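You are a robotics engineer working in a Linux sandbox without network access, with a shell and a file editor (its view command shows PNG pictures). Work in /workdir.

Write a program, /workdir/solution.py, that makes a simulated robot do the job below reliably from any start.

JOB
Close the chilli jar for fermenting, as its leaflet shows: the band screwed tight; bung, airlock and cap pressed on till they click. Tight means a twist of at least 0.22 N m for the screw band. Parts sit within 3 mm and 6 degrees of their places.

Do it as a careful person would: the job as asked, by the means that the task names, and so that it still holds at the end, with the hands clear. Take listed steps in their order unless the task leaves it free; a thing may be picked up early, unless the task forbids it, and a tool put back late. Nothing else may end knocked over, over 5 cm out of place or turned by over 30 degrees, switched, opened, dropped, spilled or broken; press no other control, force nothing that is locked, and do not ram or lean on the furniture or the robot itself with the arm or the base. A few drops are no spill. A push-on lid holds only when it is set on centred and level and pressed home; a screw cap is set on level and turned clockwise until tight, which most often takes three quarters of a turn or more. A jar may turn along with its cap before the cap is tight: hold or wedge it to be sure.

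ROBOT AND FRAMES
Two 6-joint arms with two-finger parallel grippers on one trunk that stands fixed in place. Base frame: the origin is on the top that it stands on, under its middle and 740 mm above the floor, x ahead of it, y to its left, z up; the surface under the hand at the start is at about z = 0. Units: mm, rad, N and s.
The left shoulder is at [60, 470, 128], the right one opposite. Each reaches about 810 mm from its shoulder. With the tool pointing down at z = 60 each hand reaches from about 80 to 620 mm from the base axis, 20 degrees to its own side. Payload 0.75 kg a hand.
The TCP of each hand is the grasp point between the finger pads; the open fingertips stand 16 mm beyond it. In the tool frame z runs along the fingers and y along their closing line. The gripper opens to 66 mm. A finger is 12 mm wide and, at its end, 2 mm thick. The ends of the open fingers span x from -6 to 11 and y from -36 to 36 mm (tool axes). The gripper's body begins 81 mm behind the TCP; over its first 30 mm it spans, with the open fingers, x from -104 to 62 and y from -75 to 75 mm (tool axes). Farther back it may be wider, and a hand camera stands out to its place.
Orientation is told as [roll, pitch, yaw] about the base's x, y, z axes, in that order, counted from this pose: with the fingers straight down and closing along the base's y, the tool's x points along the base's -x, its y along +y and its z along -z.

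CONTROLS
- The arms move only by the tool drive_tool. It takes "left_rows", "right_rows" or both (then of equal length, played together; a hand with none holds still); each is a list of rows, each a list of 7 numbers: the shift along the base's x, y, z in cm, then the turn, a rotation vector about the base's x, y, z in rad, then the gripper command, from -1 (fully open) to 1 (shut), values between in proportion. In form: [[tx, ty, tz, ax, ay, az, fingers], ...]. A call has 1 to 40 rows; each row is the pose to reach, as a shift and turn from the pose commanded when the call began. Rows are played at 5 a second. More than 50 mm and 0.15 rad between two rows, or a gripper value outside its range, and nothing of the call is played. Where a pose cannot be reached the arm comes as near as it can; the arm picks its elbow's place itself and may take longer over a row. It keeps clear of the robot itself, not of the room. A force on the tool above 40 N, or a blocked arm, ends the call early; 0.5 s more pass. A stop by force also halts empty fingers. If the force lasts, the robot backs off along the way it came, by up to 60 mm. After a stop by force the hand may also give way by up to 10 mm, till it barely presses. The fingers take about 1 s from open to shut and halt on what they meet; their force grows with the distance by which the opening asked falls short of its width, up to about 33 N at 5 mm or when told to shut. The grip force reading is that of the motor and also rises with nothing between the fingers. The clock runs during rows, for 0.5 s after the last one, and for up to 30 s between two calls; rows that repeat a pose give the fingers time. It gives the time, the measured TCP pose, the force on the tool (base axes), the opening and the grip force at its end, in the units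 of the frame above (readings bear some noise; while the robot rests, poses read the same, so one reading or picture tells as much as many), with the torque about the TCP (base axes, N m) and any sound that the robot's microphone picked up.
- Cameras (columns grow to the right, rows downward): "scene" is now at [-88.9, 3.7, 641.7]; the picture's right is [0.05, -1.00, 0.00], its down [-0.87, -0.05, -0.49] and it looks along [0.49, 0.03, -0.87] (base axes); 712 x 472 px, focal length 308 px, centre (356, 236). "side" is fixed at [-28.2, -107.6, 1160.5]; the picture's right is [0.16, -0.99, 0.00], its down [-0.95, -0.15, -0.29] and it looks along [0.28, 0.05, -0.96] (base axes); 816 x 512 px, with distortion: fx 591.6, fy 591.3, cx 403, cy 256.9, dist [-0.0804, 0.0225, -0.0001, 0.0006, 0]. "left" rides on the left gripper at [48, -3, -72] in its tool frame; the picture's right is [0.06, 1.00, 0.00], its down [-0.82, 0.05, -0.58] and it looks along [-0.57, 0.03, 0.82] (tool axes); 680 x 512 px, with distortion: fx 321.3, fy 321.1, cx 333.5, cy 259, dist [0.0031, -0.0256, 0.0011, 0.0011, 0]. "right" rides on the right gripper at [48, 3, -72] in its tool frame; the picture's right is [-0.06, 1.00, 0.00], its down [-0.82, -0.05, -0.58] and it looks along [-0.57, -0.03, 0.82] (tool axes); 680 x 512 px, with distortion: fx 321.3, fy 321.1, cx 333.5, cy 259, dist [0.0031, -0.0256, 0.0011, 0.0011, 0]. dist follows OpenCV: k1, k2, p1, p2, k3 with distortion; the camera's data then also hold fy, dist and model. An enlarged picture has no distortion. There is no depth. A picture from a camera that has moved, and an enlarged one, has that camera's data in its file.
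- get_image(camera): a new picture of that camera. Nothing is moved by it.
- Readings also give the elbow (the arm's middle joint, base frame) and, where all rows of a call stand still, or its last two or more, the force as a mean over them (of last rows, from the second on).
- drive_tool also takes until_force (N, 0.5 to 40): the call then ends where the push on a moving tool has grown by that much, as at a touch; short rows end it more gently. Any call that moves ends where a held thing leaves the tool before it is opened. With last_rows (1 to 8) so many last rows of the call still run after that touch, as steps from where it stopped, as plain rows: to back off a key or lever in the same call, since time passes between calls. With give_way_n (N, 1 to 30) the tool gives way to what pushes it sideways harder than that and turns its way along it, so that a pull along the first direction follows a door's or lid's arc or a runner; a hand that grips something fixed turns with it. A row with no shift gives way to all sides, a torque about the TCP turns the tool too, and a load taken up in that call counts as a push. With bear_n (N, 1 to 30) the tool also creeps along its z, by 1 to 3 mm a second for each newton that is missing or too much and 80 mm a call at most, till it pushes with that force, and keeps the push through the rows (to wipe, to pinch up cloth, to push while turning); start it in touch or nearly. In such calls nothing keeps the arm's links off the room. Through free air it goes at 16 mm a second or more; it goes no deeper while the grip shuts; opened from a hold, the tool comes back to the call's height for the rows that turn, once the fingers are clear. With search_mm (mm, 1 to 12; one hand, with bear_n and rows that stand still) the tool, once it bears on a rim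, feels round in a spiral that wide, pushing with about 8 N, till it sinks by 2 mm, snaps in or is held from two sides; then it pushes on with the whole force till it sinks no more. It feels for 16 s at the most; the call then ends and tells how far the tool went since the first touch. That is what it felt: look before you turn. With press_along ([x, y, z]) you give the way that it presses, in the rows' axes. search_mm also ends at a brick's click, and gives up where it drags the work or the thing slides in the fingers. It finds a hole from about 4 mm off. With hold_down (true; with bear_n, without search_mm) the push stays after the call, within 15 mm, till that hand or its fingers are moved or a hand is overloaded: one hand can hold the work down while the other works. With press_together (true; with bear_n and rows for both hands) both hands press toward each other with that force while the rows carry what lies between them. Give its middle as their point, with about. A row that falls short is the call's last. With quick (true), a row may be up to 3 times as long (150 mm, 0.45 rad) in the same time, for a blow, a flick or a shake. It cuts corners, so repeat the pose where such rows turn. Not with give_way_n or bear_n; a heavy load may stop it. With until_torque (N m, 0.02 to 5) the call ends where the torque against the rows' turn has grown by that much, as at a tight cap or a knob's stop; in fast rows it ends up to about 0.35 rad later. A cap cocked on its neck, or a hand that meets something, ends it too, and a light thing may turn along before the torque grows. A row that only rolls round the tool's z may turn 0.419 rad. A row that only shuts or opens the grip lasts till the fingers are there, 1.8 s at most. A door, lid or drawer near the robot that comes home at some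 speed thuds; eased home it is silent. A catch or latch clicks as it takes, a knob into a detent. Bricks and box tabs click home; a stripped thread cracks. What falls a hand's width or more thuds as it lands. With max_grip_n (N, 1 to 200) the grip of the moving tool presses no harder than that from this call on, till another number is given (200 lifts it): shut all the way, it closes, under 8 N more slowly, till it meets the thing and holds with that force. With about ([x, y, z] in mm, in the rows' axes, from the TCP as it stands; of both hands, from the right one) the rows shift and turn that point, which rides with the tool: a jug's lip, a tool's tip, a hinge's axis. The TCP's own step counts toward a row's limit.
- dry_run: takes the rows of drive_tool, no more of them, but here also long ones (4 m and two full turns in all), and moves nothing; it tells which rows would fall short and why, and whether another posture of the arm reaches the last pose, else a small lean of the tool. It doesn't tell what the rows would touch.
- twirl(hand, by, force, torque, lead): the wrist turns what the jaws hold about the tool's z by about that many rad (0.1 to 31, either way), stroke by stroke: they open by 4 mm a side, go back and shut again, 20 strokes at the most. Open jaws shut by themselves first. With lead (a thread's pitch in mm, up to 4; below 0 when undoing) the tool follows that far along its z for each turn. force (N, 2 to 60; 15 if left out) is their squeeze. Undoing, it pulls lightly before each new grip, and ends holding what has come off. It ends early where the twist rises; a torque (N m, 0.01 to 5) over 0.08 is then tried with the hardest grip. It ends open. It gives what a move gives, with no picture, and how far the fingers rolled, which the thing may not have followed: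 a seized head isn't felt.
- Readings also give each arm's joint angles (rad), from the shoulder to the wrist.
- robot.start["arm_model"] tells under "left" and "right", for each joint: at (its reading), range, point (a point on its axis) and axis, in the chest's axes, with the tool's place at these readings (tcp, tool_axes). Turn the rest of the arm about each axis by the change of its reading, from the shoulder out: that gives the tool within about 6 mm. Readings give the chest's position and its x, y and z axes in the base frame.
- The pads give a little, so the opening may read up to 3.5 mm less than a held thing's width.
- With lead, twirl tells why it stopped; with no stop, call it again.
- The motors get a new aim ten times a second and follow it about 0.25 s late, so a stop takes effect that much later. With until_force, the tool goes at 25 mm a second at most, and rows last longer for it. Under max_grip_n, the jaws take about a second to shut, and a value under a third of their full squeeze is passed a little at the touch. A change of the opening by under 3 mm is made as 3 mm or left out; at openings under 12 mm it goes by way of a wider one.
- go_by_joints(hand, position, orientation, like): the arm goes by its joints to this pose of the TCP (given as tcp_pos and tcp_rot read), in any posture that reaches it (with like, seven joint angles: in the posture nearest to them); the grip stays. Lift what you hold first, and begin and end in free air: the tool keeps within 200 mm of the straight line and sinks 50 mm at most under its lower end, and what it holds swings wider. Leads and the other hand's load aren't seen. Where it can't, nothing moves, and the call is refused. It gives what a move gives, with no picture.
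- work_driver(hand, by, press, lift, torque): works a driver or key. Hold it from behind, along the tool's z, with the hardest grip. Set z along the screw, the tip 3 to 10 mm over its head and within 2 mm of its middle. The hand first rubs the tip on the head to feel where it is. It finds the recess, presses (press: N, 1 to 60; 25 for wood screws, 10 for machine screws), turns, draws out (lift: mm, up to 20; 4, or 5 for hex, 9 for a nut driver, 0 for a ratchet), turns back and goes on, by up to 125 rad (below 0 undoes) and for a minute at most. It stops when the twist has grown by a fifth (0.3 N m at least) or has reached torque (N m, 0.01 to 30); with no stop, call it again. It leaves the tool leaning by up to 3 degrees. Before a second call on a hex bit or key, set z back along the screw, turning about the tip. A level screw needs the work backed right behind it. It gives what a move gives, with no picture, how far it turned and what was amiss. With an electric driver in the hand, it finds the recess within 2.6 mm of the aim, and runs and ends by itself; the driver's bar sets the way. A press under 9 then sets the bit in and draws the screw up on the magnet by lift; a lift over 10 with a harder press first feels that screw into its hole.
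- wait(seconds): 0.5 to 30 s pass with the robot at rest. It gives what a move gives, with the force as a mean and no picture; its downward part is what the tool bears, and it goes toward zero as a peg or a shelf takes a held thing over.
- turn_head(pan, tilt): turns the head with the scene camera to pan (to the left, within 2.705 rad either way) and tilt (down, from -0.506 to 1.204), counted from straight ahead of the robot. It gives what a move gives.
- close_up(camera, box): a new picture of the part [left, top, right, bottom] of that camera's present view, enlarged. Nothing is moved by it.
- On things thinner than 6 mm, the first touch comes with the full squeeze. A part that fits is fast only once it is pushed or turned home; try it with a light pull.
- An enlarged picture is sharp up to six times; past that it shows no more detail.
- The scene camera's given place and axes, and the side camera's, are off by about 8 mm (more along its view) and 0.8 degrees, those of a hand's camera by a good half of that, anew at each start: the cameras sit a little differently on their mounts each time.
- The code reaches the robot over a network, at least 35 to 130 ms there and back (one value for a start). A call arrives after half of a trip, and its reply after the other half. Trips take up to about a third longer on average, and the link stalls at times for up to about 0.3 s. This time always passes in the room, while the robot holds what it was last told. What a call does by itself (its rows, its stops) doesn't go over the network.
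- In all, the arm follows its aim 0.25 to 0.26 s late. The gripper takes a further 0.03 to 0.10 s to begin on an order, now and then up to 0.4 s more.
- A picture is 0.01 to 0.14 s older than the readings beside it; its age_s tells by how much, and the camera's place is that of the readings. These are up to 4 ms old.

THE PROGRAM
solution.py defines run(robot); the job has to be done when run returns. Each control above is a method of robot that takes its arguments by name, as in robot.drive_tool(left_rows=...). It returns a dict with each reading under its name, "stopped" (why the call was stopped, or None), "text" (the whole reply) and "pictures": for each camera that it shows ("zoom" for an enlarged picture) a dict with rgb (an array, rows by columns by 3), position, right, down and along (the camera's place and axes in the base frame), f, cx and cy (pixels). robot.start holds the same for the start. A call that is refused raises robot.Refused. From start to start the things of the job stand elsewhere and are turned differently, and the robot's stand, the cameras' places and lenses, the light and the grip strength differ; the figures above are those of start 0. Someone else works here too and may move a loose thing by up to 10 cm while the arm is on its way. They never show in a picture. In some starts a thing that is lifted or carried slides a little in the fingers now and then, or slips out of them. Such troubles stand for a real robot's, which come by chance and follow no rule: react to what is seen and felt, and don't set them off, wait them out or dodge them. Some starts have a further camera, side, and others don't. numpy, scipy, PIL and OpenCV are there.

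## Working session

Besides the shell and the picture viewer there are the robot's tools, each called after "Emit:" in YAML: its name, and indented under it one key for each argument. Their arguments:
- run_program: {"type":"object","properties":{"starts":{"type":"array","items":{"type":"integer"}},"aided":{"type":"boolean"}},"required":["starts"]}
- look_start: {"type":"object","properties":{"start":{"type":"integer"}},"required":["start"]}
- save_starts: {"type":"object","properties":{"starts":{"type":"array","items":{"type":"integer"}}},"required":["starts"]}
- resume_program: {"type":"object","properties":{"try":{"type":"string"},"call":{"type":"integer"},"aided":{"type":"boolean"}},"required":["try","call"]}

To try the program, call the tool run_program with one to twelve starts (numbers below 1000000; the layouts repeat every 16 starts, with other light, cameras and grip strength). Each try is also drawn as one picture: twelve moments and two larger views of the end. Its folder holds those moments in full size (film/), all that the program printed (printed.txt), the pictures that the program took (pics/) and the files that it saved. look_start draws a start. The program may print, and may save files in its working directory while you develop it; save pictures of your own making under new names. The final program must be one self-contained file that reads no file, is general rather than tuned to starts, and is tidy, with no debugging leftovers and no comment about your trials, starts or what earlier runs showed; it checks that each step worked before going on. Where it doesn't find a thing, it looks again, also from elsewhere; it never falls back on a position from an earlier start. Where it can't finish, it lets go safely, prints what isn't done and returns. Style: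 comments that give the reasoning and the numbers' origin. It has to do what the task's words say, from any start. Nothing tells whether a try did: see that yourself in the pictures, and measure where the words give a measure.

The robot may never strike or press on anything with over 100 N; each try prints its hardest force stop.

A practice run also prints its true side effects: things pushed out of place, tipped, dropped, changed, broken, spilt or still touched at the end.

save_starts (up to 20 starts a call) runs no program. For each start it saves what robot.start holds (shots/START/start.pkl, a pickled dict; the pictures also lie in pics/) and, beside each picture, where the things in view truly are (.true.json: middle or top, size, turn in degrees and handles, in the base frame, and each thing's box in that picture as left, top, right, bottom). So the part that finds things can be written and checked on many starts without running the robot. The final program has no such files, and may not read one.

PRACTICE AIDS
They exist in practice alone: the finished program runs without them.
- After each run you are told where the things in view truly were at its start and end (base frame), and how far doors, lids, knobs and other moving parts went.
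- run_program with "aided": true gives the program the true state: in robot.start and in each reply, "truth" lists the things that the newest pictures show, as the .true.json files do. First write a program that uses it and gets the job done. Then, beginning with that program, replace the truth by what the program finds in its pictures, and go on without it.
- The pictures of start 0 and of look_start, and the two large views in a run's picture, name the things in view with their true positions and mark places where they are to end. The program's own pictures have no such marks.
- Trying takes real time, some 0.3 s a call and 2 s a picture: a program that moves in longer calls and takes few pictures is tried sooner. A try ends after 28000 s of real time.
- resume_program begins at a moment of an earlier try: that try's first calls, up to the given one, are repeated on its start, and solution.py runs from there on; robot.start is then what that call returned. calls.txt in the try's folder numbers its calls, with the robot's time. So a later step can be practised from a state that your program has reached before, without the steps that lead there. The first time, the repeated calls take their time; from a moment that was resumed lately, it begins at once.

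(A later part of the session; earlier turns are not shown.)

```bash
cd /workdir && cat src/g_bench.py src/b_shapes.py
```

```text
# ---------------------------------------------------------------- what stands where

# In the leaflet's order. The numbers follow from the sections above.
#   seat, rim:     the height of its place above the jar's foot, and the height that it has to clear on the way in
#   width, grip:   what the fingers span, and the height on the part that their tips reach down to
#   squeeze, lean: the grip's force, and how far in degrees the tool may lean to the part's axis at the jar
#   waist:         height and diameter at which it is taken when it lies on its side or upside down
#   tips:          the opening that sets both fingertips on its top face, if it has to be pressed or tightened
# The rubber parts squash: the bung is held lightly, and the seal by its wall, so that both stay round.
Part = namedtuple('Part', 'seat rim width grip squeeze lean waist tips')
PARTS = {
    'weight': Part(80, 106.5, 14, 14.5, 20, 0, (5, 37), None),
    'seal': Part(104, 106.5, 3.4, 1.5, 10, 0, None, None),
    'insert': Part(104, 108, 26, 10, 20, 20, (6.5, 52), None),
    'band': Part(95, 112, 60.4, 6, 33, 0, (10, 60.4), 50),
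    'bung': Part(113, 121, 23, 10.5, 3, 50, (13, 23), 15),
    'airlock': Part(115, 131, 32, 42, 33, 90, (42, 32), 27),
    'float': Part(135, 181, 20, 30, 12, 50, (22, 20), None),
    'cap': Part(171, 181, 39, 3.5, 20, 50, (6.5, 39), 24),
}
COLOURS = {'jar': 'red', 'weight': 'white', 'seal': 'orange', 'insert': 'white', 'band': 'yellow', 'bung': 'black',
           'airlock': 'white', 'float': 'blue', 'cap': 'red'}
RAILS = 16  # the height of the rails on which the seal is laid out
SPINS = pose(spin(Z, np.radians(np.arange(0, 360, 15))))


class Thing:
    def __init__(self, name):
        self.name, self.shape, self.colour, self.part = name, SHAPES[name], COLOURS[name], PARTS.get(name)
        self.pose, self.mark, self.sure = None, None, False
        self.level = 0.0  # the height of what it rests on
        self.perched = False  # it lies on the jar, but not in its seat
        self.proud = None  # once it is in its seat: how much higher than home
        self.fast, self.home = False, False  # it has clicked or is tight; it has been seen in its seat since
        self.former, self.mistaken = None, []  # its last known spot; spots where it turned out not to be
        # Slopes of its axis at rest, the usual one first. The airlock cannot stand on its stem.
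        self.slopes = {'jar': [0], 'seal': [0], 'airlock': [np.pi / 2, np.pi], 'insert': [0, np.pi],
                       'weight': [0, np.pi, 2.3]}.get(name, [0, np.pi, np.pi / 2])

    @property
    def middle(self):
        return apply(self.pose, self.shape.middle[None])[0]

    @property
    def top(self):
        return self.pose[2, 3] + self.shape.depth(angle(self.pose[:3, 2], -Z))

    def corners(self, T=None, margin=0.0):
        ring = (self.shape.radius + margin) * SPINS[::3, :3, 0]
        return apply(self.pose if T is None else T, np.vstack([ring - Z * margin, ring + Z * (self.shape.height + margin)]))

    def posts(self):
        if self.name == 'jar':
            return [(*self.pose[:2, 3], 38, 86), (*self.pose[:2, 3], 28, 107)]
        shape = self.shape
        if abs(self.pose[2, 2]) > 0.9:
            return [(*self.middle[:2], shape.radius, self.top)]
        n = int(shape.height / shape.radius) + 1
        spots = apply(self.pose, np.outer((np.arange(n) + 0.5) / n * shape.height, Z))
        return [(x, y, np.hypot(shape.radius, shape.height / n / 2), self.top) for x, y, _ in spots]

    def at_rest(self, axis):
        """The direction nearest to this one that its axis can have at rest."""
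        slope = min(self.slopes, key=lambda slope: abs(slope - angle(axis, Z)))
        return unit(axis * [1, 1, 0]) * np.sin(slope) + Z * np.cos(slope)


class Bench:
    """What stands where on the table, as far as the pictures have shown."""

    def __init__(self, survey, arms):
        self.survey, self.arms = survey, arms
        self.things = {name: Thing(name) for name in SHAPES}
        self.jar = self.things['jar']
        self.restack()
        self.aids = []  # posts for the wooden holder and the seal's rest
        self.bare = None  # on the grid: how much like the empty mat it looks
        self.spots = []  # where things have surely stood
        self.open = norm(GRID, axis=-1) > 60  # all but the feet of the mast and the arms
        for arm in arms:
            self.open &= norm(GRID[..., :2] - arm.chain.shoulder[:2], axis=-1) > 110

    def standing(self, *but):
        held = [arm.held for arm in self.arms]
        return [thing for thing in self.things.values() if thing.pose is not None and thing not in (*held, *but)]

    def fitted(self):
        return [thing for thing in self.things.values() if thing.proud is not None]

    def room(self, *but):
        """The parts and the holder are set out to be got at, so there is a hand's room around them."""
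        # The seal's rest is lower than its rails, so that fingers can get at the seal.
        posts = [(x, y, radius, top - 4 * (top == RAILS)) for x, y, radius, top in self.aids]
        posts += [post for thing in self.standing(*but) for post in thing.posts()]
        (_, right), (far, left) = self.extent()
        return Room(posts, far + 45, (right - 100, left + 250), self.jar.shape.top + 20)

    def extent(self):
        """The corners of the box in which the job's things have been seen; at first, all of the grid."""
        spots = self.spots if len(self.spots) > 4 else GRID[[0, -1], [0, -1], :2]
        return np.min(spots, 0), np.max(spots, 0)

    def free_spot(self, thing, near):
        """The nearest spot of bare mat with room for the part and the fingers, and at the jar for the whole hand."""
        reach = thing.shape.span / 2 + 30
        cost = norm(GRID - near, axis=-1) + 400 * (1 - cv2.blur(self.bare, (int(2 * reach / CELL),) * 2))
        cost += 10 * norm(GRID[..., :2] - np.clip(GRID[..., :2], *self.extent()), axis=-1)
        for x, y, radius, top in self.room(thing).posts:
            cost += 10 * np.maximum(radius + reach + 50 * (top > 80) - norm(GRID - [x, y, 0], axis=-1), 0)
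        return GRID[np.unravel_index(cost.argmin(), cost.shape)]

    def find_holder(self, views):
        """A wooden holder, 120 x 50 x 26 mm, stands between the arms, in the way of low fingers."""
        def seen(colour, height):
            return np.max([from_above(view, view.tint(colour), height) for view in views], 0)

        self.bare, wood, best = seen('mat', 0), seen('wood', 18), (0.25, None, None)
        around = np.moveaxis(np.mgrid[-45:46, -45:46], 0, -1) * CELL
        for R in SPINS[:12, :2, :2]:
            beyond = (np.abs(around @ R) - [60, 27]).max(-1)
            inside, hem = beyond < 0, (beyond > 6) & (beyond < 24)
            score = cv2.filter2D(wood, -1, inside / inside.sum() - 1.5 * hem / hem.sum(), borderType=cv2.BORDER_REPLICATE)
            index = np.unravel_index((score * self.open * (np.abs(GRID[..., 1]) < 270)).argmax(), score.shape)
            if score[index] > best[0]:
                best = (score[index], GRID[index][:2], R[:, 0])
        _, middle, along = best
        self.aids = [post for post in self.aids if post[3] == RAILS]
        if middle is not None:
            self.aids += [(*(middle + step * along), 31, 26) for step in (-44, -15, 15, 44)]
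            self.spots += [middle + [85, 0], middle - [0, 100]]

    # ---- keeping the record

    def set_down(self, thing, T, level, doubt=300):
        """Note a thing's new place; one that stands upright on the table serves as a landmark."""
        thing.pose, thing.level, thing.mark, thing.former = T, level, None, T[:3, 3] * [1, 1, 0]
        thing.perched, thing.proud = level > 50, None
        if T[2, 2] > 0.99 and not thing.perched:
            thing.mark = self.survey.new_mark(thing.former + Z * level, doubt)
        self.restack()

    def seat(self, thing, proud):
        """Note a part in its seat. The jar slides easily, so after each touch it counts as a new landmark."""
        thing.proud, thing.perched = proud, False
        self.set_down(self.jar, self.jar.pose, 0, doubt=2)

    def forget(self, thing):
        thing.pose, thing.mark, thing.proud, thing.perched = None, None, None, False
        self.restack()

    def restack(self):
        self.jar.shape = Stack([(thing.shape, thing.part.seat + thing.proud) for thing in self.fitted()])
        for thing in self.fitted():
            thing.pose = None if self.jar.pose is None else shifted(self.jar.pose, Z * (thing.part.seat + thing.proud))

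    def adjust(self, view):
        self.survey.adjust()
        for thing in self.things.values():
            if thing.mark is not None:
                thing.pose = pose(origin=self.survey.marks[thing.mark])
        self.restack()
        self.furnish(view)

    def furnish(self, view):
        view.pose = self.survey.camera(view.camera, view.stance)
        view.solids = [(thing.shape, thing.pose) for thing in self.standing()]
        view.solids += [(arm.held.shape, arm.tool @ arm.hold) for arm in self.arms if arm.held]
        if self.jar.pose is not None:
            view.solids.append((FILLING, self.jar.pose))
        return view

    # ---- measuring what is known

    def track(self, view, thing, slack=3.0):
        """Measure a thing near the place where it is expected."""
        scatter = self.survey.scatter(view, thing.middle, thing.mark)
        T = slide(view, thing.shape, thing.pose, min(3 * scatter + slack, 45))[1]
        found = fit(view, thing.shape, T, [scatter + 3] * 3 + [0.05 if abs(T[2, 2]) > 0.9 else 0.1] * 2)
        return found if found.support > 0.25 and found.share > 0.2 else None

    def sight(self, view):
        """Measure every landmark in the view, the largest first, as each narrows the search for the next."""
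        self.furnish(view)
        seen = {}
        marks = [thing for thing in self.standing() if thing.mark is not None
                 and view.shows(thing.corners(), thing.shape).mean() > 0.5]
        for thing in sorted(marks, key=lambda thing: -thing.shape.span * view.scale(thing.middle)):
            found = thing.shape.span * view.scale(thing.middle) > 25 and self.track(view, thing)
            if found:
                seen[thing] = inv(view.pose) @ found.pose, found
                self.survey.add(view, thing.mark, found, thing.shape.radius)
                self.adjust(view)
        return {thing: found._replace(pose=view.pose @ local) for thing, (local, found) in seen.items()}

    def settled(self, thing, found):
        """A fitted pose, drawn toward the known level and slope of the thing at rest."""
        T = found.pose
        if thing.perched:
            return T
        axis = T[:3, 2]
        want = thing.at_rest(axis)
        height = thing.level + thing.shape.depth(angle(want, Z))
        rows, pulls = [np.r_[T[2, :3], 0, 0] / 0.6], [(height - T[2, 3]) / 0.6]
        for about in (X, Y) if abs(want[2]) > 0.9 else [unit(np.cross(Z, axis))]:
            rows.append(np.r_[0, 0, 0, about @ T[:3, :2]] / 0.006)
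            pulls.append(about @ swing(axis, want) / 0.006)
        rows = np.array(rows)
        step = np.linalg.solve(found.sureness + rows.T @ rows, rows.T @ pulls)
        return T @ pose(rot(np.r_[step[3:], 0]), step[:3])

    def turned_over(self, view, thing, T):
        """The pose end for end, if that explains more of the picture's edges than T does."""
        other = T @ pose(DOWNWARD, Z * thing.shape.height)
        if np.allclose(thing.at_rest(other[:3, 2]), other[:3, 2], atol=0.2):
            other = fit(view, thing.shape, slide(view, thing.shape, other, 8)[1], [3] * 3 + [0.05] * 2).pose
            # An edge in the right place agrees by 0.7 or so, one in the wrong place by 0.
            if other is not None and np.subtract(*[(agreement(view, thing.shape, P)[1] - 0.25).sum() for P in (other, T)]) > 10:
                return other

    # ---- finding what is not

    def grounded(self, view, thing, T):
        """Slide a fitted pose along the line of sight till something bears it; return that pose and level."""
        axis, middle = thing.at_rest(T[:3, 2]), apply(T, thing.shape.middle[None])[0]
        lift = thing.shape.depth(angle(axis, Z)) + axis[2] * thing.shape.height / 2
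        posts = np.array([(0, 0, 9999, 0), *((x, y, radius - 9, top) for x, y, radius, top in self.aids),
                          *(post for other in self.standing(thing) for post in other.posts())])
        for level in sorted(set(posts[posts[:, 3] < 50, 3]), key=lambda level: abs(level + lift - middle[2])):
            spot = view.on_level(view.project(middle), level + lift) - Z * lift
            under = norm(posts[:, :2] - spot[:2], axis=1) < posts[:, 2] + 0.3 * thing.shape.radius
            if posts[under, 3].max() == level:
                return thing.shape.resting(axis, spot), level
        return None, None

    def recognise_all(self, views):
        """The large things first, as small ones may lie on them; of the white ones, which look alike, the plain finds."""
        things = sorted(self.things.values(), key=lambda thing: -thing.shape.radius)
        for thing in things:
            self.recognise(views, thing, plainly=thing.colour == 'white')
        for thing in things:
            if thing.colour == 'white' and thing.pose is None:
                self.recognise(views, thing)

    def on_jar(self, view, thing):
        """The pose of a part that lies on the jar, in its seat or anyhow; None if it is not there."""
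        def matched(guess, reach):
            found = fit(view, thing.shape, slide(view, thing.shape, guess, reach)[1], [3, 3, 4, 0.1, 0.1])
            return (likeness(view, thing.shape, thing.colour, found.pose) if found.share else 0), found.pose

        foot = self.jar.pose[:3, 3]
        finds = [matched(pose(origin=foot + Z * (thing.part.seat + (thing.proud or 0))), 6)]
        if finds[0][0] < 0.1:
            finds += [matched(thing.shape.resting(axis, foot + Z * thing.part.rim), 30)
                      for axis in directions([0.4, *thing.slopes], 8)]
        score, T = max(finds, key=lambda find: find[0])
        return T if score > 0.1 else None

    def recognise(self, views, thing, reach=np.inf, plainly=False):
        """Look for the thing within this reach of its last known spot, and note it if it is there."""
        area = self.open if thing.former is None else self.open & (norm(GRID - thing.former, axis=-1) < reach)
        alike = [other for other in self.standing(*self.fitted()) if other.colour == thing.colour]
        finds = []
        # True finds have a likeness of 0.4 (the glass jar) to 0.9. What is unusual ranks lower:
        # an odd way of lying, lying on another thing, or far out from the others.
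        for slopes, handicap in [(thing.slopes[:1], 0), (thing.slopes[1:], 0.12)][:2 - plainly]:
            for view in views if slopes and not any(find[0] > 0.5 for find in finds) else []:
                for score, found in search(self.furnish(view), thing.shape, thing.colour, area, slopes):
                    T, level = self.grounded(view, thing, found.pose)
                    if T is None or score < (0.55 if plainly else 0.33):
                        continue
                    middle = apply(T, thing.shape.middle[None])[0]
                    if all(norm((middle - other.middle)[:2]) > other.shape.radius + 5 for other in alike):
                        score -= handicap + 0.2 * (level > 0) + 0.3 * sum(norm(middle - spot) < 30 for spot in thing.mistaken)
                        finds.append((score - norm(middle[:2] - np.clip(middle[:2], *self.extent())) / 500, view, found, T, level))
        if not finds:
            return False
        score, view, found, T, level = max(finds, key=lambda find: find[0])
        if thing.name == 'seal' and level == 0 and view.tint_at('wood', thing.corners(T, -10)).mean() > 0.3:
            self.aids.append((*view.on_level(view.project(T[:3, 3]), RAILS)[:2], 46, RAILS))
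            T, level = self.grounded(view, thing, found.pose)
        self.set_down(thing, T, level)
        thing.sure = score > 0.7 or thing is self.jar or view.camera != 'scene'
        if thing.sure:
            self.spots.append(thing.middle[:2])
        if thing.mark is not None:
            self.survey.add(view, thing.mark, found, thing.shape.radius)
            self.adjust(view)
        return True


# ---------------------------------------------------------------- the shapes

class Lathe:
    """A solid of revolution about its z, from its section: (radius, height) corners, outer wall rising."""

    def __init__(self, section, clear=False):
        self.section, self.clear, self.members = np.array(section, float), clear, [self]
        self.radius, self.height = self.section.max(0)
        self.middle = Z * self.height / 2
        self.span = np.hypot(2 * self.radius, self.height)
        # The section at 0.1 mm a cell, pared by one cell so that an edge does not hide itself.
        solid = np.zeros((int(self.height * 10) + 22, int(self.radius * 10) + 12), np.uint8)
        cv2.fillPoly(solid, [np.round((self.section + [0, 1]) * 10).astype(np.int32)], 1)
        self.solid = cv2.erode(solid, np.ones((3, 3), np.uint8))
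        self.gap = self.span / 45
        rings = [(r, z, a) for r, z in self.section if r > 0
                 for a in np.linspace(0, 2 * np.pi, max(8, int(2 * np.pi * r / self.gap)), endpoint=False)]
        r, z, a = np.array(rings).T
        self.rings = np.stack([r * np.cos(a), r * np.sin(a), z], 1), np.stack([-np.sin(a), np.cos(a), 0 * a], 1)
        # Points spread through the solid: from any side they show in the part's own colour.
        z, r = np.nonzero(cv2.erode(solid, np.ones((19, 19), np.uint8), borderValue=1))
        rng = np.random.default_rng(0)
        some, a = rng.choice(len(r), 150, p=(r + 1) / (r + 1).sum()), rng.uniform(0, 2 * np.pi, 150)
        self.inside = np.stack([r[some] * np.cos(a), r[some] * np.sin(a), z[some] - 10], 1) / 10

    def depth(self, slope):
        """How far the solid reaches below its origin while its axis is this far from upright."""
        return max(0, *self.section @ [np.sin(slope), -np.cos(slope)])

    def resting(self, axis, spot):
        """The pose with this axis in which it touches the spot's level, with its middle above the spot."""
        origin = (spot - axis * self.height / 2) * [1, 1, 0] + Z * (spot[2] + self.depth(angle(axis, Z)))
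        return laid(axis, origin)

    def hides(self, points, eye):
        """Which of these points lie behind the solid, as seen from the eye (all in its own frame)."""
        hidden = np.zeros(len(points), bool)
        if self.clear:
            return hidden
        way = unit(eye - points)
        nearest = ((self.middle - points) * way).sum(1)
        near = norm(points + np.maximum(nearest, 0)[:, None] * way - self.middle, axis=1) < self.span / 2
        steps = np.r_[np.arange(0.3, 3, 0.3), np.arange(3, self.span, 0.8)]
        steps = np.maximum(nearest[near] - self.span / 2, 0)[:, None] + steps
        path = points[near, None] + steps[..., None] * way[near, None]
        r = np.clip(np.hypot(path[..., 0], path[..., 1]) * 10 + 0.5, 0, self.solid.shape[1] - 1).astype(int)
        z = np.clip(path[..., 2] * 10 + 10.5, 0, self.solid.shape[0] - 1).astype(int)
        hidden[near] = self.solid[z, r].any(1)
        return hidden

    def body(self, eye):
        return self.inside

    def edges(self, eye):
        """Points and tangents on the rings at the section's corners and on the walls' silhouettes."""
        points, tangents = [self.rings[0]], [self.rings[1]]
        for (r, z), (dr, dz) in zip(self.section, np.roll(self.section, -1, 0) - self.section):
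            if r > 0 and (abs(dz) if self.clear else dz) > 1.5:
                grazing = (r + dr * (eye[2] - z) / dz) / (np.hypot(eye[0], eye[1]) + 1e-9)
                for side in (-1, 1) if abs(grazing) < 1 else ():
                    a = np.arctan2(eye[1], eye[0]) + side * np.arccos(grazing)
                    out = np.array([np.cos(a), np.sin(a), 0])
                    n = max(1, int(np.hypot(dr, dz) / self.gap))
                    points.append(r * out + z * Z + np.outer((np.arange(n) + 0.5) / n, dr * out + dz * Z))
                    tangents.append(np.tile(unit(dr * out + dz * Z), (n, 1)))
        points, tangents = np.vstack(points), np.vstack(tangents)
        seen = ~self.hides(points, eye)
        return points[seen], tangents[seen]


TIP = np.array([2.6, 0, 16])  # the middle between the fingertips, in the tool frame


def finger_section(width, back):
    """Corners of the +y finger, back mm behind its tip: inner -x, inner +x, outer +x, outer -x.

    The fingers are wedges; their slopes are measured in the hand cameras' pictures.
    """
    flare = min(back, 66)
    inner, outer = width / 2 - 0.1 + 0.098 * flare, width / 2 + 0.5 + 0.31 * flare
    return np.array([[-2.6 - 0.36 * flare, inner, 16 - back], [7.8 + 0.31 * flare, inner, 16 - back],
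                     [7.8 + 0.24 * flare, outer, 16 - back], [-2.6 - 0.3 * flare, outer, 16 - back]])


class Fingers:
    """The edges of both fingers that the hand's own camera sees, in the tool frame."""

    middle, members = TIP, []

    def __init__(self, width):
        self.width = width

    def edges(self, eye):
        tip, root = finger_section(self.width, 0), finger_section(self.width, 36)
        points, tangents = [], []
        for a, b, n in ((tip[0], root[0], 60), (tip[1], root[1], 40), (tip[2], root[2], 50), (tip[0], tip[1], 24)):
            for mirror in ([1, 1, 1], [1, -1, 1]):
                points.append((a + np.outer((np.arange(n) + 0.5) / n, b - a)) * mirror)
                tangents.append(np.tile(unit(b - a) * mirror, (n, 1)))
        return np.vstack(points), np.vstack(tangents)

    def cover(self, view, tool):
        """Mark the fingers, and 1 mm around them, as blocked in the view."""
        rim = [[-1, -0.5, 1], [1, -0.5, 1], [1, 1.5, 1], [-1, 1.5, 1]]
        corners = np.vstack([finger_section(self.width, back) + rim for back in (0, 66)])
        for mirror in ([1, 1, 1], [1, -1, 1]):
            pixels = np.clip(view.project(apply(tool, corners * mirror)), -2e4, 2e4)
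            cv2.fillConvexPoly(view.blocked, cv2.convexHull(pixels.astype(np.int32)), 1)


# The parts' sections, measured in enlarged pictures from several sides. Each stands as it is fitted.
SHAPES = {
    'jar': Lathe([(0, 3), (38, 3), (38, 80), (35.3, 85.4), (26, 91), (26, 104), (22.4, 104), (22.4, 105.7),
                  (21.6, 106.5), (20, 106.5), (20, 91), (0, 91), (0, 80), (33.2, 80), (34.7, 78.5), (34.7, 6),
                  (0, 6)], clear=True),
    'weight': Lathe([(0, 0), (16.5, 0), (18.5, 2), (18.5, 8), (16.5, 10), (7, 10), (7, 20.5), (5.5, 22), (0, 22)]),
    'seal': Lathe([(23.1, 0), (25.5, 0), (26, 0.5), (26, 3.5), (25.5, 4), (23.1, 4), (22.6, 3.5), (22.6, 0.5)]),
    'insert': Lathe([(8, 0), (18.5, 0), (19.5, 1), (19.5, 5), (26, 5), (26, 8), (13, 8), (13, 16.2), (12.2, 17),
                     (8.8, 17), (8, 16.2)]),
    'band': Lathe([(28, 0), (30.2, 0), (30.2, 18.8), (29, 20), (20.25, 20), (20.25, 17), (28, 17)]),
    'bung': Lathe([(4.8, 0), (6.7, 0), (7.7, 1), (7.7, 8), (11.5, 8), (11.5, 17), (10.5, 18), (6, 18), (4.8, 16.8)]),
    'airlock': Lathe([(0, 0), (3, 0), (4.5, 1.5), (4.5, 16), (15, 16), (16, 17), (16, 65.6), (15.6, 66), (13, 66),
                      (13, 20), (0, 20)]),
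    'float': Lathe([(8, 0), (10, 0), (10, 35), (9, 36), (0, 36), (0, 33), (8, 33)]),
    'cap': Lathe([(16.3, 0), (19.5, 0), (19.5, 11.8), (18.3, 13), (0, 13), (0, 10), (16.3, 10)]),
}
FILLING = Lathe([(0, 6), (34, 6), (34, 78), (0, 78)])  # the part of the jar that cannot be seen through


class Stack(Lathe):
    """The jar with the parts that are on it, as (shape, height) layers. They hide it, so all are fitted as one."""

    def __init__(self, layers):
        super().__init__(SHAPES['jar'].section, clear=True)
        self.layers = [(SHAPES['jar'], 0), *layers]
        self.members = [FILLING, *(shape for shape, _ in self.layers)]
        self.top = max(height + shape.height for shape, height in self.layers)

    def uncovered(self, points, eye, layers):
        return ~np.any([shape.hides(points - Z * height, eye - Z * height) for shape, height in layers], 0)

    def body(self, eye):
        return FILLING.inside[self.uncovered(FILLING.inside, eye, self.layers)]

    def edges(self, eye):
        seen = []
        for shape, height in self.layers:
            points, tangents = shape.edges(eye - Z * height)
            others = [layer for layer in [(FILLING, 0), *self.layers] if layer[0] is not shape]
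            shown = self.uncovered(points + Z * height, eye, others)
            seen.append((points[shown] + Z * height, tangents[shown]))
        return tuple(map(np.vstack, zip(*seen)))
```

```bash
cd /workdir && cat src/c_vision.py src/e_arm.py
```

```text
# ---------------------------------------------------------------- seeing a part's edges

class View:
    """An undistorted picture, with the best known pose of its camera."""

    def __init__(self, picture, camera, stance):
        self.camera, self.stance = camera, stance  # stance: the joint angles, or the head camera's pose
        self.f = picture['f']
        self.centre = np.array([picture['cx'], picture['cy']]) - 0.5  # cx, cy count from a pixel's corner
        self.rgb = picture['rgb']
        if picture.get('dist') is not None:
            ideal = np.array([[self.f, 0, self.centre[0]], [0, self.f, self.centre[1]], [0, 0, 1]])
            real = ideal.copy()
            real[1, 1] = picture.get('fy', self.f)
            self.rgb = cv2.undistort(self.rgb, real, np.array(picture['dist'], float), None, ideal)
        self.size = np.array(self.rgb.shape[1::-1])
        self.image = cv2.GaussianBlur(self.rgb.astype(np.float32), (0, 0), 0.7)
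        self.pose = camera_pose(picture)
        self.blocked = np.zeros(self.rgb.shape[:2], np.uint8)  # pixels that the robot covers
        self.solids = []  # (shape, pose) of the parts that may stand in the way
        self.fields, self.tints = {}, {}

    @property
    def eye(self):
        return self.pose[:3, 3]

    def project(self, points):
        local = (points - self.eye) @ self.pose[:3, :3]
        return self.centre + self.f * local[..., :2] / np.maximum(local[..., 2:], 1)

    def ray(self, pixels):
        plane = (pixels - self.centre) / self.f
        return np.concatenate([plane, np.ones_like(plane[..., :1])], -1) @ self.pose[:3, :3].T

    def on_level(self, pixels, height):
        ray = self.ray(pixels)
        return self.eye + ray * (height - self.eye[2]) / np.minimum(ray[..., 2:], -1e-3)

    def scale(self, point):
        """Pixels per mm at this point."""
        return self.f / max((point - self.eye) @ self.pose[:3, 2], 1)

    def shows(self, points, owner):
        """Which of these points of a shape are in the picture, and behind nothing but that shape."""
        pixels = self.project(points)
        seen = ((pixels > 4) & (pixels < self.size - 5)).all(-1)
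        column, row = np.clip(np.round(pixels), 0, self.size - 1).astype(int).T
        seen &= self.blocked[row, column] == 0
        for shape, T in self.solids:
            if shape not in owner.members and seen.any():
                back = inv(T)
                seen[seen] = ~shape.hides(apply(back, points[seen]), apply(back, self.eye[None])[0])
        return seen

    def contrast(self, pixels, normals, half):
        """The colour step across each edge sample, at offsets of -half .. half pixels."""
        line = pixels[:, None] + np.arange(-half - 1, half + 2)[:, None] * normals[:, None]
        strip = 0
        for side in (-2, 0, 2):
            at = (line + side * normals[:, None, ::-1] * [1, -1]).astype(np.float32)
            strip = strip + cv2.remap(self.image, at[..., 0], at[..., 1], cv2.INTER_LINEAR,
                                      borderMode=cv2.BORDER_REPLICATE)
        return norm(strip[:, 2:] - strip[:, :-2], axis=-1) / 3

    def field(self, blur):
        """Edge directions as (cos 2a, sin 2a), faded where the step is under some 8 grey levels."""
        if blur not in self.fields:
            smooth = cv2.GaussianBlur(self.image, (0, 0), blur)
            gx, gy = cv2.Sobel(smooth, -1, 1, 0) / 4, cv2.Sobel(smooth, -1, 0, 1) / 4
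            power = (gx * gx + gy * gy).sum(-1) + (12 / blur) ** 2
            self.fields[blur] = np.stack([(gx * gx - gy * gy).sum(-1), 2 * (gx * gy).sum(-1)]) / power
        return self.fields[blur]

    def tint(self, colour):
        """How well each pixel has this colour (0 .. 1), judged against the grey mat around it."""
        if not self.tints:
            free = self.blocked == 0
            image = self.image + 4
            dull = np.ptp(image, axis=2) / image.max(2)
            grey = np.median(image[free & (dull <= np.median(dull[free]))], axis=0)
            hue, saturation, value = cv2.split(cv2.cvtColor(image / grey, cv2.COLOR_RGB2HSV))
            # The mat's own brightness varies with sun and shade: take its median over 130 mm.
            shrink = min(31 / (130 * self.scale(self.on_level(self.size / 2, 0))), 1)
            small = cv2.resize(np.where(free, value, 1), None, fx=shrink, fy=shrink, interpolation=cv2.INTER_AREA)
            mat = cv2.medianBlur(np.clip(small * 80, 1, 255).astype(np.uint8), 31)
            light = value / cv2.resize(mat.astype(np.float32) / 80, value.shape[::-1])
            for name, (middle, width, least) in HUES.items():
                off = np.abs((hue - middle + 180) % 360 - 180)
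                self.tints[name] = ramp(off, width + 5, width - 3) * ramp(saturation, least - 0.08, least + 0.08)
            self.tints['wood'] *= ramp(light, 0.6, 0.9)
            self.tints['white'] = ramp(light, 1.03, 1.35) * ramp(saturation, 0.4, 0.28)
            self.tints['black'] = ramp(light, 0.9, 0.35) * ramp(saturation * light, 0.3, 0.2)
            self.tints['mat'] = ramp(np.abs(np.log(light)), 0.5, 0.3) * ramp(saturation, 0.35, 0.25)
        return self.tints[colour]

    def tint_at(self, colour, points):
        column, row = np.clip(np.round(self.project(points)), 0, self.size - 1).astype(int).T
        return self.tint(colour)[row, column]


# Hue and its half width in degrees, and the least saturation, as measured on the parts.
HUES = {'red': (0, 12, 0.33), 'orange': (17, 10, 0.5), 'wood': (31, 13, 0.22), 'yellow': (51, 9, 0.25),
        'blue': (225, 20, 0.35)}


def ramp(value, zero, one):
    return np.clip((value - zero) / (one - zero), 0, 1)


def camera_pose(picture):
    axes = np.stack([picture['right'], picture['down'], picture['along']], 1)
    return pose(Rotation.from_matrix(axes).as_matrix(), np.array(picture['position'], float))


def outline(view, shape, T):
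    """The shape's visible edge samples at pose T: own coordinates, pixels and normals in the picture."""
    points, tangents = shape.edges(apply(inv(T), view.eye[None])[0])
    seen = view.shows(apply(T, points), shape)
    points, tangents = points[seen], tangents[seen]
    pixels = view.project(apply(T, points))
    along = unit(view.project(apply(T, points + 0.01 * tangents)) - pixels)
    return points, pixels, along[:, ::-1] * [-1, 1]


def slide(view, shape, T, reach):
    """Slide the outline over the picture by up to reach mm; return its best match and the pose there."""
    _, pixels, normals = outline(view, shape, T)
    if len(pixels) < 20:
        return -1.0, T
    scale = view.scale(T[:3, 3])
    n = int(reach * scale) + 1
    field = np.pad(view.field(max(1.5, round(scale / 2))), ((0, 0), (n, n), (n, n)))
    every = len(pixels) // 150 + 1
    match = 0
    for (x, y), (a, b) in zip(np.round(pixels[::every]).astype(int), normals[::every].astype(np.float32)):
        window = field[:, y:y + 2 * n + 1, x:x + 2 * n + 1]
        match = match + window[0] * (a * a - b * b) + window[1] * (2 * a * b)
    y, x = np.unravel_index(match.argmax(), match.shape)
    middle = apply(T, shape.middle[None])[0]
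    there = view.eye + view.ray(view.project(middle) + [x - n, y - n]) * view.f / view.scale(middle)
    return match.max() / len(pixels[::every]), shifted(T, there - middle)


def snap(slopes, contrast, stiffness, pull, spread, tries):
    """Find the small motion that lays the most edge samples on edges of the picture.

    slopes: pixels per unit of motion for each sample. The prior pulls toward the motion `pull`.
    Rings that lie close together are easily mistaken for each other, so many first guesses
    are annealed side by side and the best is kept.
    """
    before, at, after = contrast[:, :-2], contrast[:, 1:-1], contrast[:, 2:]
    half = at.shape[1] // 2
    index, sample = np.arange(at.shape[1]), np.arange(len(at))
    peak = (at > before) & (at >= after) & (at > 5)  # 5 grey levels is above the cameras' grain
    offset = index - half + 0.5 * (before - after) / np.minimum(before - 2 * at + after, -1e-6)
    strength = np.where(peak, at / (at + 15), 0)
    below = np.maximum.accumulate(np.where(peak, index, -999), 1)
    above = np.minimum.accumulate(np.where(peak, index, 999)[:, ::-1], 1)[:, ::-1]
    nearest = np.clip(np.where(index - below <= above - index, below, above), 0, 2 * half)
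    strength = strength[sample[:, None], nearest]
    offset = np.where(strength > 0, offset[sample[:, None], nearest], 0)

    n = len(stiffness)
    scatter = np.linalg.cholesky(inv(2 * slopes.T @ slopes / len(slopes) / spread ** 2 + stiffness))
    motion = np.random.default_rng(0).standard_normal((tries, n)) @ scatter.T
    motion[0] = 0
    squares = (slopes[:, :, None] * slopes[:, None, :]).reshape(len(slopes), -1)
    for sigma in [*np.geomspace(max(0.3 * spread, 1.5), 1, 8), 1]:
        shift = motion @ slopes.T
        k = np.clip(np.round(shift).astype(int) + half, 0, 2 * half)
        weight = strength[sample, k] * np.exp(-0.5 * np.minimum(((offset[sample, k] - shift) / sigma) ** 2, 50))
        # Neighbouring samples err alike, so ten of them count as one.
        gain = 0.1 / sigma ** 2
        score = 0.1 * weight.sum(1) - 0.5 * np.einsum('ki,ij,kj->k', motion - pull, stiffness, motion - pull)
        normal = gain * (weight @ squares).reshape(-1, n, n) + stiffness
        motion = np.linalg.solve(normal, (gain * (weight * offset[sample, k]) @ slopes + stiffness @ pull)[..., None])
        motion = motion[..., 0]
    best = score.argmax()
    return motion[best], weight[best].mean(), normal[best]


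Fit = namedtuple('Fit', 'pose support sureness share')
NO_FIT = Fit(None, 0.0, None, 0.0)


def fit(view, shape, guess, sigma):
    """Fit the shape's edges, from a guess that is within some 4 mm in the picture.

    sigma is the guess's doubt: along the shape's x, y, z, then about its x, y (and z, if that shows).
    The Fit holds the pose, the mean edge strength under the outline (0 .. 1), the information
    matrix of the pose in the same terms as sigma, and the share of the outline that is in view.
    """
    n, T = len(sigma), guess
    stiffness = np.diag(1 / np.square(sigma))
    scale = view.scale(apply(T, shape.middle[None])[0])
    for spread, tries in ((max(2 * scale, 2), 120), (max(0.7 * scale, 1), 50), (1, 1)):
        points, pixels, normals = outline(view, shape, T)
        if len(points) < 20:
            return NO_FIT
        motions = [points + 0.01 * e for e in (X, Y, Z)] + [points + 0.01 * np.cross(e / 100, points) for e in (X, Y, Z)]
        slopes = np.stack([((view.project(apply(T, p)) - pixels) * normals).sum(1) for p in motions], 1)
        slopes = (slopes * [100, 100, 100, 1e4, 1e4, 1e4])[:, :n]
        back = inv(T) @ guess
        pull = np.r_[back[:3, 3], rotvec(back[:3, :3])][:n]
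        motion, support, sureness = snap(slopes, view.contrast(pixels, normals, int(3 * spread) + 5),
                                         stiffness, pull, spread, tries)
        T = T @ pose(rot(np.r_[motion[3:], 0][:3]), motion[:3])
    return Fit(T, support, sureness, len(points) / len(shape.edges(apply(inv(T), view.eye[None])[0])[0]))


# ---------------------------------------------------------------- finding a part anywhere

# The table within the arms' reach, as a grid of 2 mm cells.
CELL = 2.0
GRID = np.stack(np.meshgrid(np.arange(-60, 560, CELL), np.arange(-420, 620, CELL), [0], indexing='ij'), -1)[:, :, 0]


def cell(points):
    index = np.round((points[..., :2] - GRID[0, 0, :2]) / CELL).astype(int)
    return tuple(np.moveaxis(np.clip(index, 0, np.array(GRID.shape[:2]) - 1), -1, 0))


def from_above(view, values, height):
    """Values given for each pixel, laid out on the grid as they lie at this height; 0 out of view."""
    pixels = view.project(GRID + Z * height).astype(np.float32)
    return cv2.remap((values * (view.blocked == 0)).astype(np.float32), pixels[..., 0], pixels[..., 1], cv2.INTER_LINEAR)


def blobs(view, shape, colour, area):
    """The places in the area (a mask on the grid) where a part-sized patch of the colour stands out most."""
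    plan = from_above(view, view.tint(colour), max(shape.height * 0.4, 10))
    n = int(0.9 * shape.radius / CELL)
    disc = cv2.getStructuringElement(cv2.MORPH_ELLIPSE, (2 * n + 1, 2 * n + 1)).astype(np.float32)
    if shape.inside[:, :2].std() * np.sqrt(2) > 0.8 * shape.radius:
        disc = cv2.circle(disc, (n, n), int(0.6 * n), 0, -1)  # a ring
    score = (cv2.filter2D(plan, -1, disc / disc.sum()) - 0.9 * cv2.GaussianBlur(plan, (0, 0), 1.3 * n)) * area
    for _ in range(9 if colour in ('black', 'white') else 5):  # shadows are black, too, and glare is white
        best = np.unravel_index(score.argmax(), score.shape)
        if score[best] < 0.04:
            return
        yield GRID[best]
        score[norm(GRID - GRID[best], axis=-1) < shape.radius + 4] = 0


def agreement(view, shape, T):
    """The outline's pixels, and how well the picture's edges run along it at each (-1 .. 1)."""
    _, pixels, normals = outline(view, shape, T)
    column, row = np.round(pixels).astype(int).T
    cos2, sin2 = view.field(max(1.5, round(view.scale(T[:3, 3]) / 3)))[:, row, column]
    a, b = normals.T
    return pixels, cos2 * (a * a - b * b) + sin2 * 2 * a * b


def likeness(view, shape, colour, T):
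    """How well the picture bears out the part at this pose: its edges' directions, and its colour."""
    pixels, edges = agreement(view, shape, T)
    inside = apply(T, shape.body(apply(inv(T), view.eye[None])[0]))
    inside = inside[view.shows(inside, shape)]
    if len(pixels) < 20 or len(inside) < 15:
        return 0.0
    # The colour has to end at the outline: it is compared with a hem 4 mm outside.
    hull = cv2.convexHull(pixels.astype(np.float32))[:, 0]
    hem = np.linspace(hull, np.roll(hull, 1, 0), 4, endpoint=False).reshape(-1, 2)
    length = np.tile(norm(hull - np.roll(hull, 1, 0), axis=1), 4)
    hem += unit(hem - hull.mean(0)) * 4 * view.scale(T[:3, 3])
    column, row = np.clip(np.round(hem), 0, view.size - 1).astype(int).T
    tint = view.tint_at(colour, inside).mean() - np.average(view.tint(colour)[row, column], weights=length)
    return edges.mean() * np.clip(0.2 + 1.3 * tint, 0.1, 1.0)


def search(view, shape, colour, area, slopes):
    """All plausible finds of the part, resting with its axis at one of these slopes, as (likeness, Fit)."""
    axes = directions(slopes, 24)
    for spot in blobs(view, shape, colour, area):
        tried = [slide(view, shape, shape.resting(axis, spot), max(0.35 * shape.span, 18)) for axis in axes]
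        tried.sort(key=lambda each: -each[0])
        for match, T in tried[:4]:
            if match > 0.2 and match > 0.75 * tried[0][0]:
                depth = 8 + 4 * (view.camera != 'scene')
                found = fit(view, shape, T, [depth] * 3 + [0.15 if abs(T[2, 2]) < 0.9 else 0.02, 0.02])
                if found.share > 0.45:
                    yield likeness(view, shape, colour, found.pose), found


# ---------------------------------------------------------------- moving one arm

def tool_reading(reply, side):
    axes = Rotation.from_euler('xyz', reply[side + '_tcp_rot']).as_matrix() @ DOWNWARD
    return pose(axes, np.array(reply[side + '_tcp_pos']))


class Arm:
    """Moves the true tool along true paths, through joints that stick."""

    # A joint follows its aim only once the aim leads by this much (found by stepping to and fro).
    STICTION = np.array([4.5, 8.5, 7.5, 2.0, 2.5, 4.0]) / 1000
    DROOP = np.array([0, 14, 11, 0, 0, 0]) / 1000  # and gravity holds it this far past its aim
    STIFFNESS = np.array([43, 265, 227, 10, 37, 10.4])  # N m per rad between a joint and its aim
    WIDEST = 66.0

    def __init__(self, robot, side, survey):
        self.robot, self.side, self.survey, self.chain = robot, side, survey, survey.chains[side]
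        self.lead = np.zeros(6)  # how far each joint's aim is ahead of it, within its stiction
        self.strain = np.zeros(6)  # and how much farther, while the tool pushes on something
        self.q = self.chain.solve(tool_reading(robot.start, side))
        self.grip, self.gripped = -1.0, 0.0  # the gripper's command, and its opening when it last took hold
        self.held, self.hold = None, None  # the thing in the fingers, and its pose in the tool frame
        self.span = 0.0  # its width there, unsqueezed
        self.clicks = 0
        self.note(robot.start)

    @property
    def tool(self):
        return self.survey.tool(self.side, self.q)

    @property
    def load(self):
        """The held thing as balls in the tool frame."""
        return np.c_[self.held.corners(self.hold), np.full(16, 2.0)] if self.held else np.zeros((0, 4))

    @property
    def empty(self):
        """Fingers that have lost their thing close; on a soft one they only creep by a little."""
        return self.width < 0.5 * self.gripped

    def note_joints(self, q):
        self.lead = np.clip(self.lead - (q - self.q), -self.STICTION, self.STICTION)
        self.q = q

    def note(self, reply):
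        self.note_joints(self.chain.solve(tool_reading(reply, self.side)))
        self.width = reply[self.side + '_grip_width']
        self.force = np.array(reply.get(self.side + '_mean force', reply[self.side + '_wrist_force']))
        self.torque = np.array(reply[self.side + '_torque'])
        self.clicks += any(sound in str(reply.get('heard')) for sound in ('click', 'snap'))

    def drive(self, rows, **options):
        """rows: shifts in mm and rotation vectors."""
        rows = [[*map(float, row[:3] / 10), *map(float, row[3:]), float(self.grip)] for row in np.array(rows, float)]
        reply = self.robot.drive_tool(**{self.side + '_rows': rows}, **options)
        self.note(reply)
        return reply

    def play(self, path, push=None, **options):
        """Run through these joint angles, one a row, with each aim leading its joint's motion.

        With push (a force), the aims are set off as far as the joints will give under that force,
        so that the tool presses that way and no other.
        """
        start, lead, aims = self.q, self.lead, []
        origin = self.chain.tool(start + lead + self.strain - self.DROOP)
        strain = np.zeros(6) if push is None else self.levers() @ push / self.STIFFNESS
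        for k, (q, step) in enumerate(zip(path, np.diff([start, *path], axis=0) + (strain - self.strain) / len(path))):
            lead = lead + (np.sign(step) * self.STICTION - lead) * np.minimum(np.abs(step) / 0.0008, 1) ** 2
            aims.append(q + lead + self.strain + (strain - self.strain) * (k + 1) / len(path) - self.DROOP)
        aim, aims = aims[-1], self.chain.tool(aims + aims[-1:])
        self.lead = lead + path[-1] - start  # note() takes off what the joints really did
        reply = self.drive(np.c_[aims[:, :3, 3] - origin[:3, 3], rotvec(aims[:, :3, :3] @ origin[:3, :3].T)], **options)
        # A joint that has come along is at the edge of its stiction, whatever the sums say.
        dragged = (np.abs(self.q - start) > 0.004) & (np.abs(lead) > 0.99 * self.STICTION)
        self.lead = np.where(dragged, lead, self.lead)
        self.strain = np.zeros(6) if push is None or reply['stopped'] else aim + self.DROOP - self.q - self.lead
        return reply

    def levers(self):
        """How far the TCP moves for each joint, in metres per rad."""
        return (self.chain.tool(self.q + 1e-4 * np.eye(6)) - self.chain.tool(self.q))[:, :3, 3] * 10

    def spaced(self, corners, pace):
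        """Joint angles along a polyline, at most pace mm and 0.11 rad of the tool's motion apart."""
        fine = np.vstack([np.linspace(a, b, 30) for a, b in zip(corners, corners[1:])])
        T = self.chain.tool(fine)
        turns = norm(rotvec(T[1:, :3, :3] @ np.swapaxes(T[:-1, :3, :3], 1, 2)), axis=1)
        rows = np.r_[0, np.cumsum(np.maximum(norm(np.diff(T[:, :3, 3], axis=0), axis=1) / pace, turns / 0.11) + 1e-9)]
        n = int(rows[-1]) + 1
        # The first and last rows are half as long, for a soft start and stop.
        marks = np.r_[(np.arange(n) + 0.5) * rows[-1] / n, rows[-1]]
        return np.stack([np.interp(marks, rows, joint) for joint in fine.T], 1)

    def travel(self, corners):
        """Go through free air. A call lands some 4 % of its length off, so a long way ends with a short call."""
        path = self.spaced([self.q, *corners], 35)
        ends = [*range(20, len(path) - 4, 20), *([len(path) - 3] if len(path) > 6 else [])]
        for piece in np.split(path, ends):
            self.demand(self.play(self.spaced([self.q, piece[0]], 25)[1:-1].tolist() + piece.tolist()))

    def glide(self, T, pace=15.0, **options):
        """One straight move of the true tool to the pose T."""
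        here = self.tool
        shift, turn = T[:3, 3] - here[:3, 3], rotvec(T[:3, :3] @ here[:3, :3].T)
        n = int(max(norm(shift) / pace, norm(turn) / 0.08, 4 * ('push' in options or self.strain.any()))) + 1
        share = np.arange(1, n + 1)[:, None] / n
        poses = pose(rot(share * turn) @ here[:3, :3], here[:3, 3] + share * shift)
        return self.play(self.survey.joints(self.side, poses), **options)

    def miss(self, T):
        """How far the tool is from T: sideways and in height (mm), and turned (rad)."""
        off = T[:3, 3] - self.tool[:3, 3]
        return norm(off[:2]), abs(off[2]), norm(rotvec(T[:3, :3] @ self.tool[:3, :3].T))

    def go(self, T, within=2.0, pace=15.0):
        for _ in range(5):
            self.demand(self.glide(T, pace))
            sideways, height, turn = self.miss(T)
            if sideways < within and height < within + 0.5 and turn < 0.01 + 0.005 * within:
                return
        if max(sideways, height) > within + 3:
            raise Trouble('the %s arm does not get to its pose' % self.side)

    def lower(self, T, push=0.0):
        """Sink to T from above, 4 mm at a time, so that a touch stays gentle; return the height that is left."""
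        heights = [self.tool[2, 3] - T[2, 3]]
        while heights[-1] > 0.6 and (len(heights) < 3 or heights[-3] - heights[-1] > 1):
            self.demand(self.glide(shifted(T, Z * max(heights[-1] - 4, 0)), 5, push=-Z * push))
            heights.append(self.tool[2, 3] - T[2, 3])
        return heights[-1]

    def bear(self, T, push, drop=0.4):
        """Push down with this force; the tool keeps to T but for its height, which is the work's."""
        return self.glide(shifted(T, Z * (self.tool[2, 3] - T[2, 3] - drop)), 4, push=-Z * push)

    def relax(self):
        """Stop pushing; a strained arm would spring aside when the fingers open."""
        if self.strain.any():
            self.glide(self.tool)

    def demand(self, reply):
        if self.held and self.empty:
            raise Trouble('the %s has left the fingers' % self.held.name)
        if reply['stopped']:
            raise Trouble('the %s arm was stopped: %s' % (self.side, reply['stopped']))

    def open_to(self, width):
        self.grip = np.clip(1 - 2 * width / self.WIDEST, -1, 1)
        return self.drive(np.zeros((2, 6)))

    def squeeze(self, force):
        self.grip = 1.0
        self.drive(np.zeros((4, 6)), max_grip_n=force)
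        self.gripped = self.width

    def look(self, points=None):
        """A picture from this hand; an enlarged one if there are points to frame."""
        if points is None:
            picture = self.robot.get_image(camera=self.side)['pictures'][self.side]
        else:
            lens = self.robot.start['pictures'][self.side]
            local = apply(inv(self.survey.camera(self.side, self.q)), points)
            box = frame_box(lens, [lens['cx'], lens['cy']] + lens['f'] * local[:, :2] / np.maximum(local[:, 2:], 1))
            picture = self.robot.close_up(camera=self.side, box=box)['pictures']['zoom']
        self.note_joints(self.chain.solve(camera_pose(picture) @ inv(self.survey.mounts[self.side])))
        view = View(picture, self.side, self.q)
        view.pose = self.survey.camera(self.side, self.q)
        Fingers(self.width).cover(view, self.tool)
        return view


def frame_box(lens, pixels):
    """A box of the picture's own proportions around these pixels, enlarging five times at most."""
    size = np.array(lens['rgb'].shape[1::-1])
    low, high = np.clip(pixels.min(0), 0, size), np.clip(pixels.max(0), 0, size)
    half = np.clip(((high - low) / size).max(), 0.2, 1) * size / 2
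    middle = np.clip((low + high) / 2, half, size - half)
    return [int(v) for v in (*(middle - half), *(middle + half))]
```

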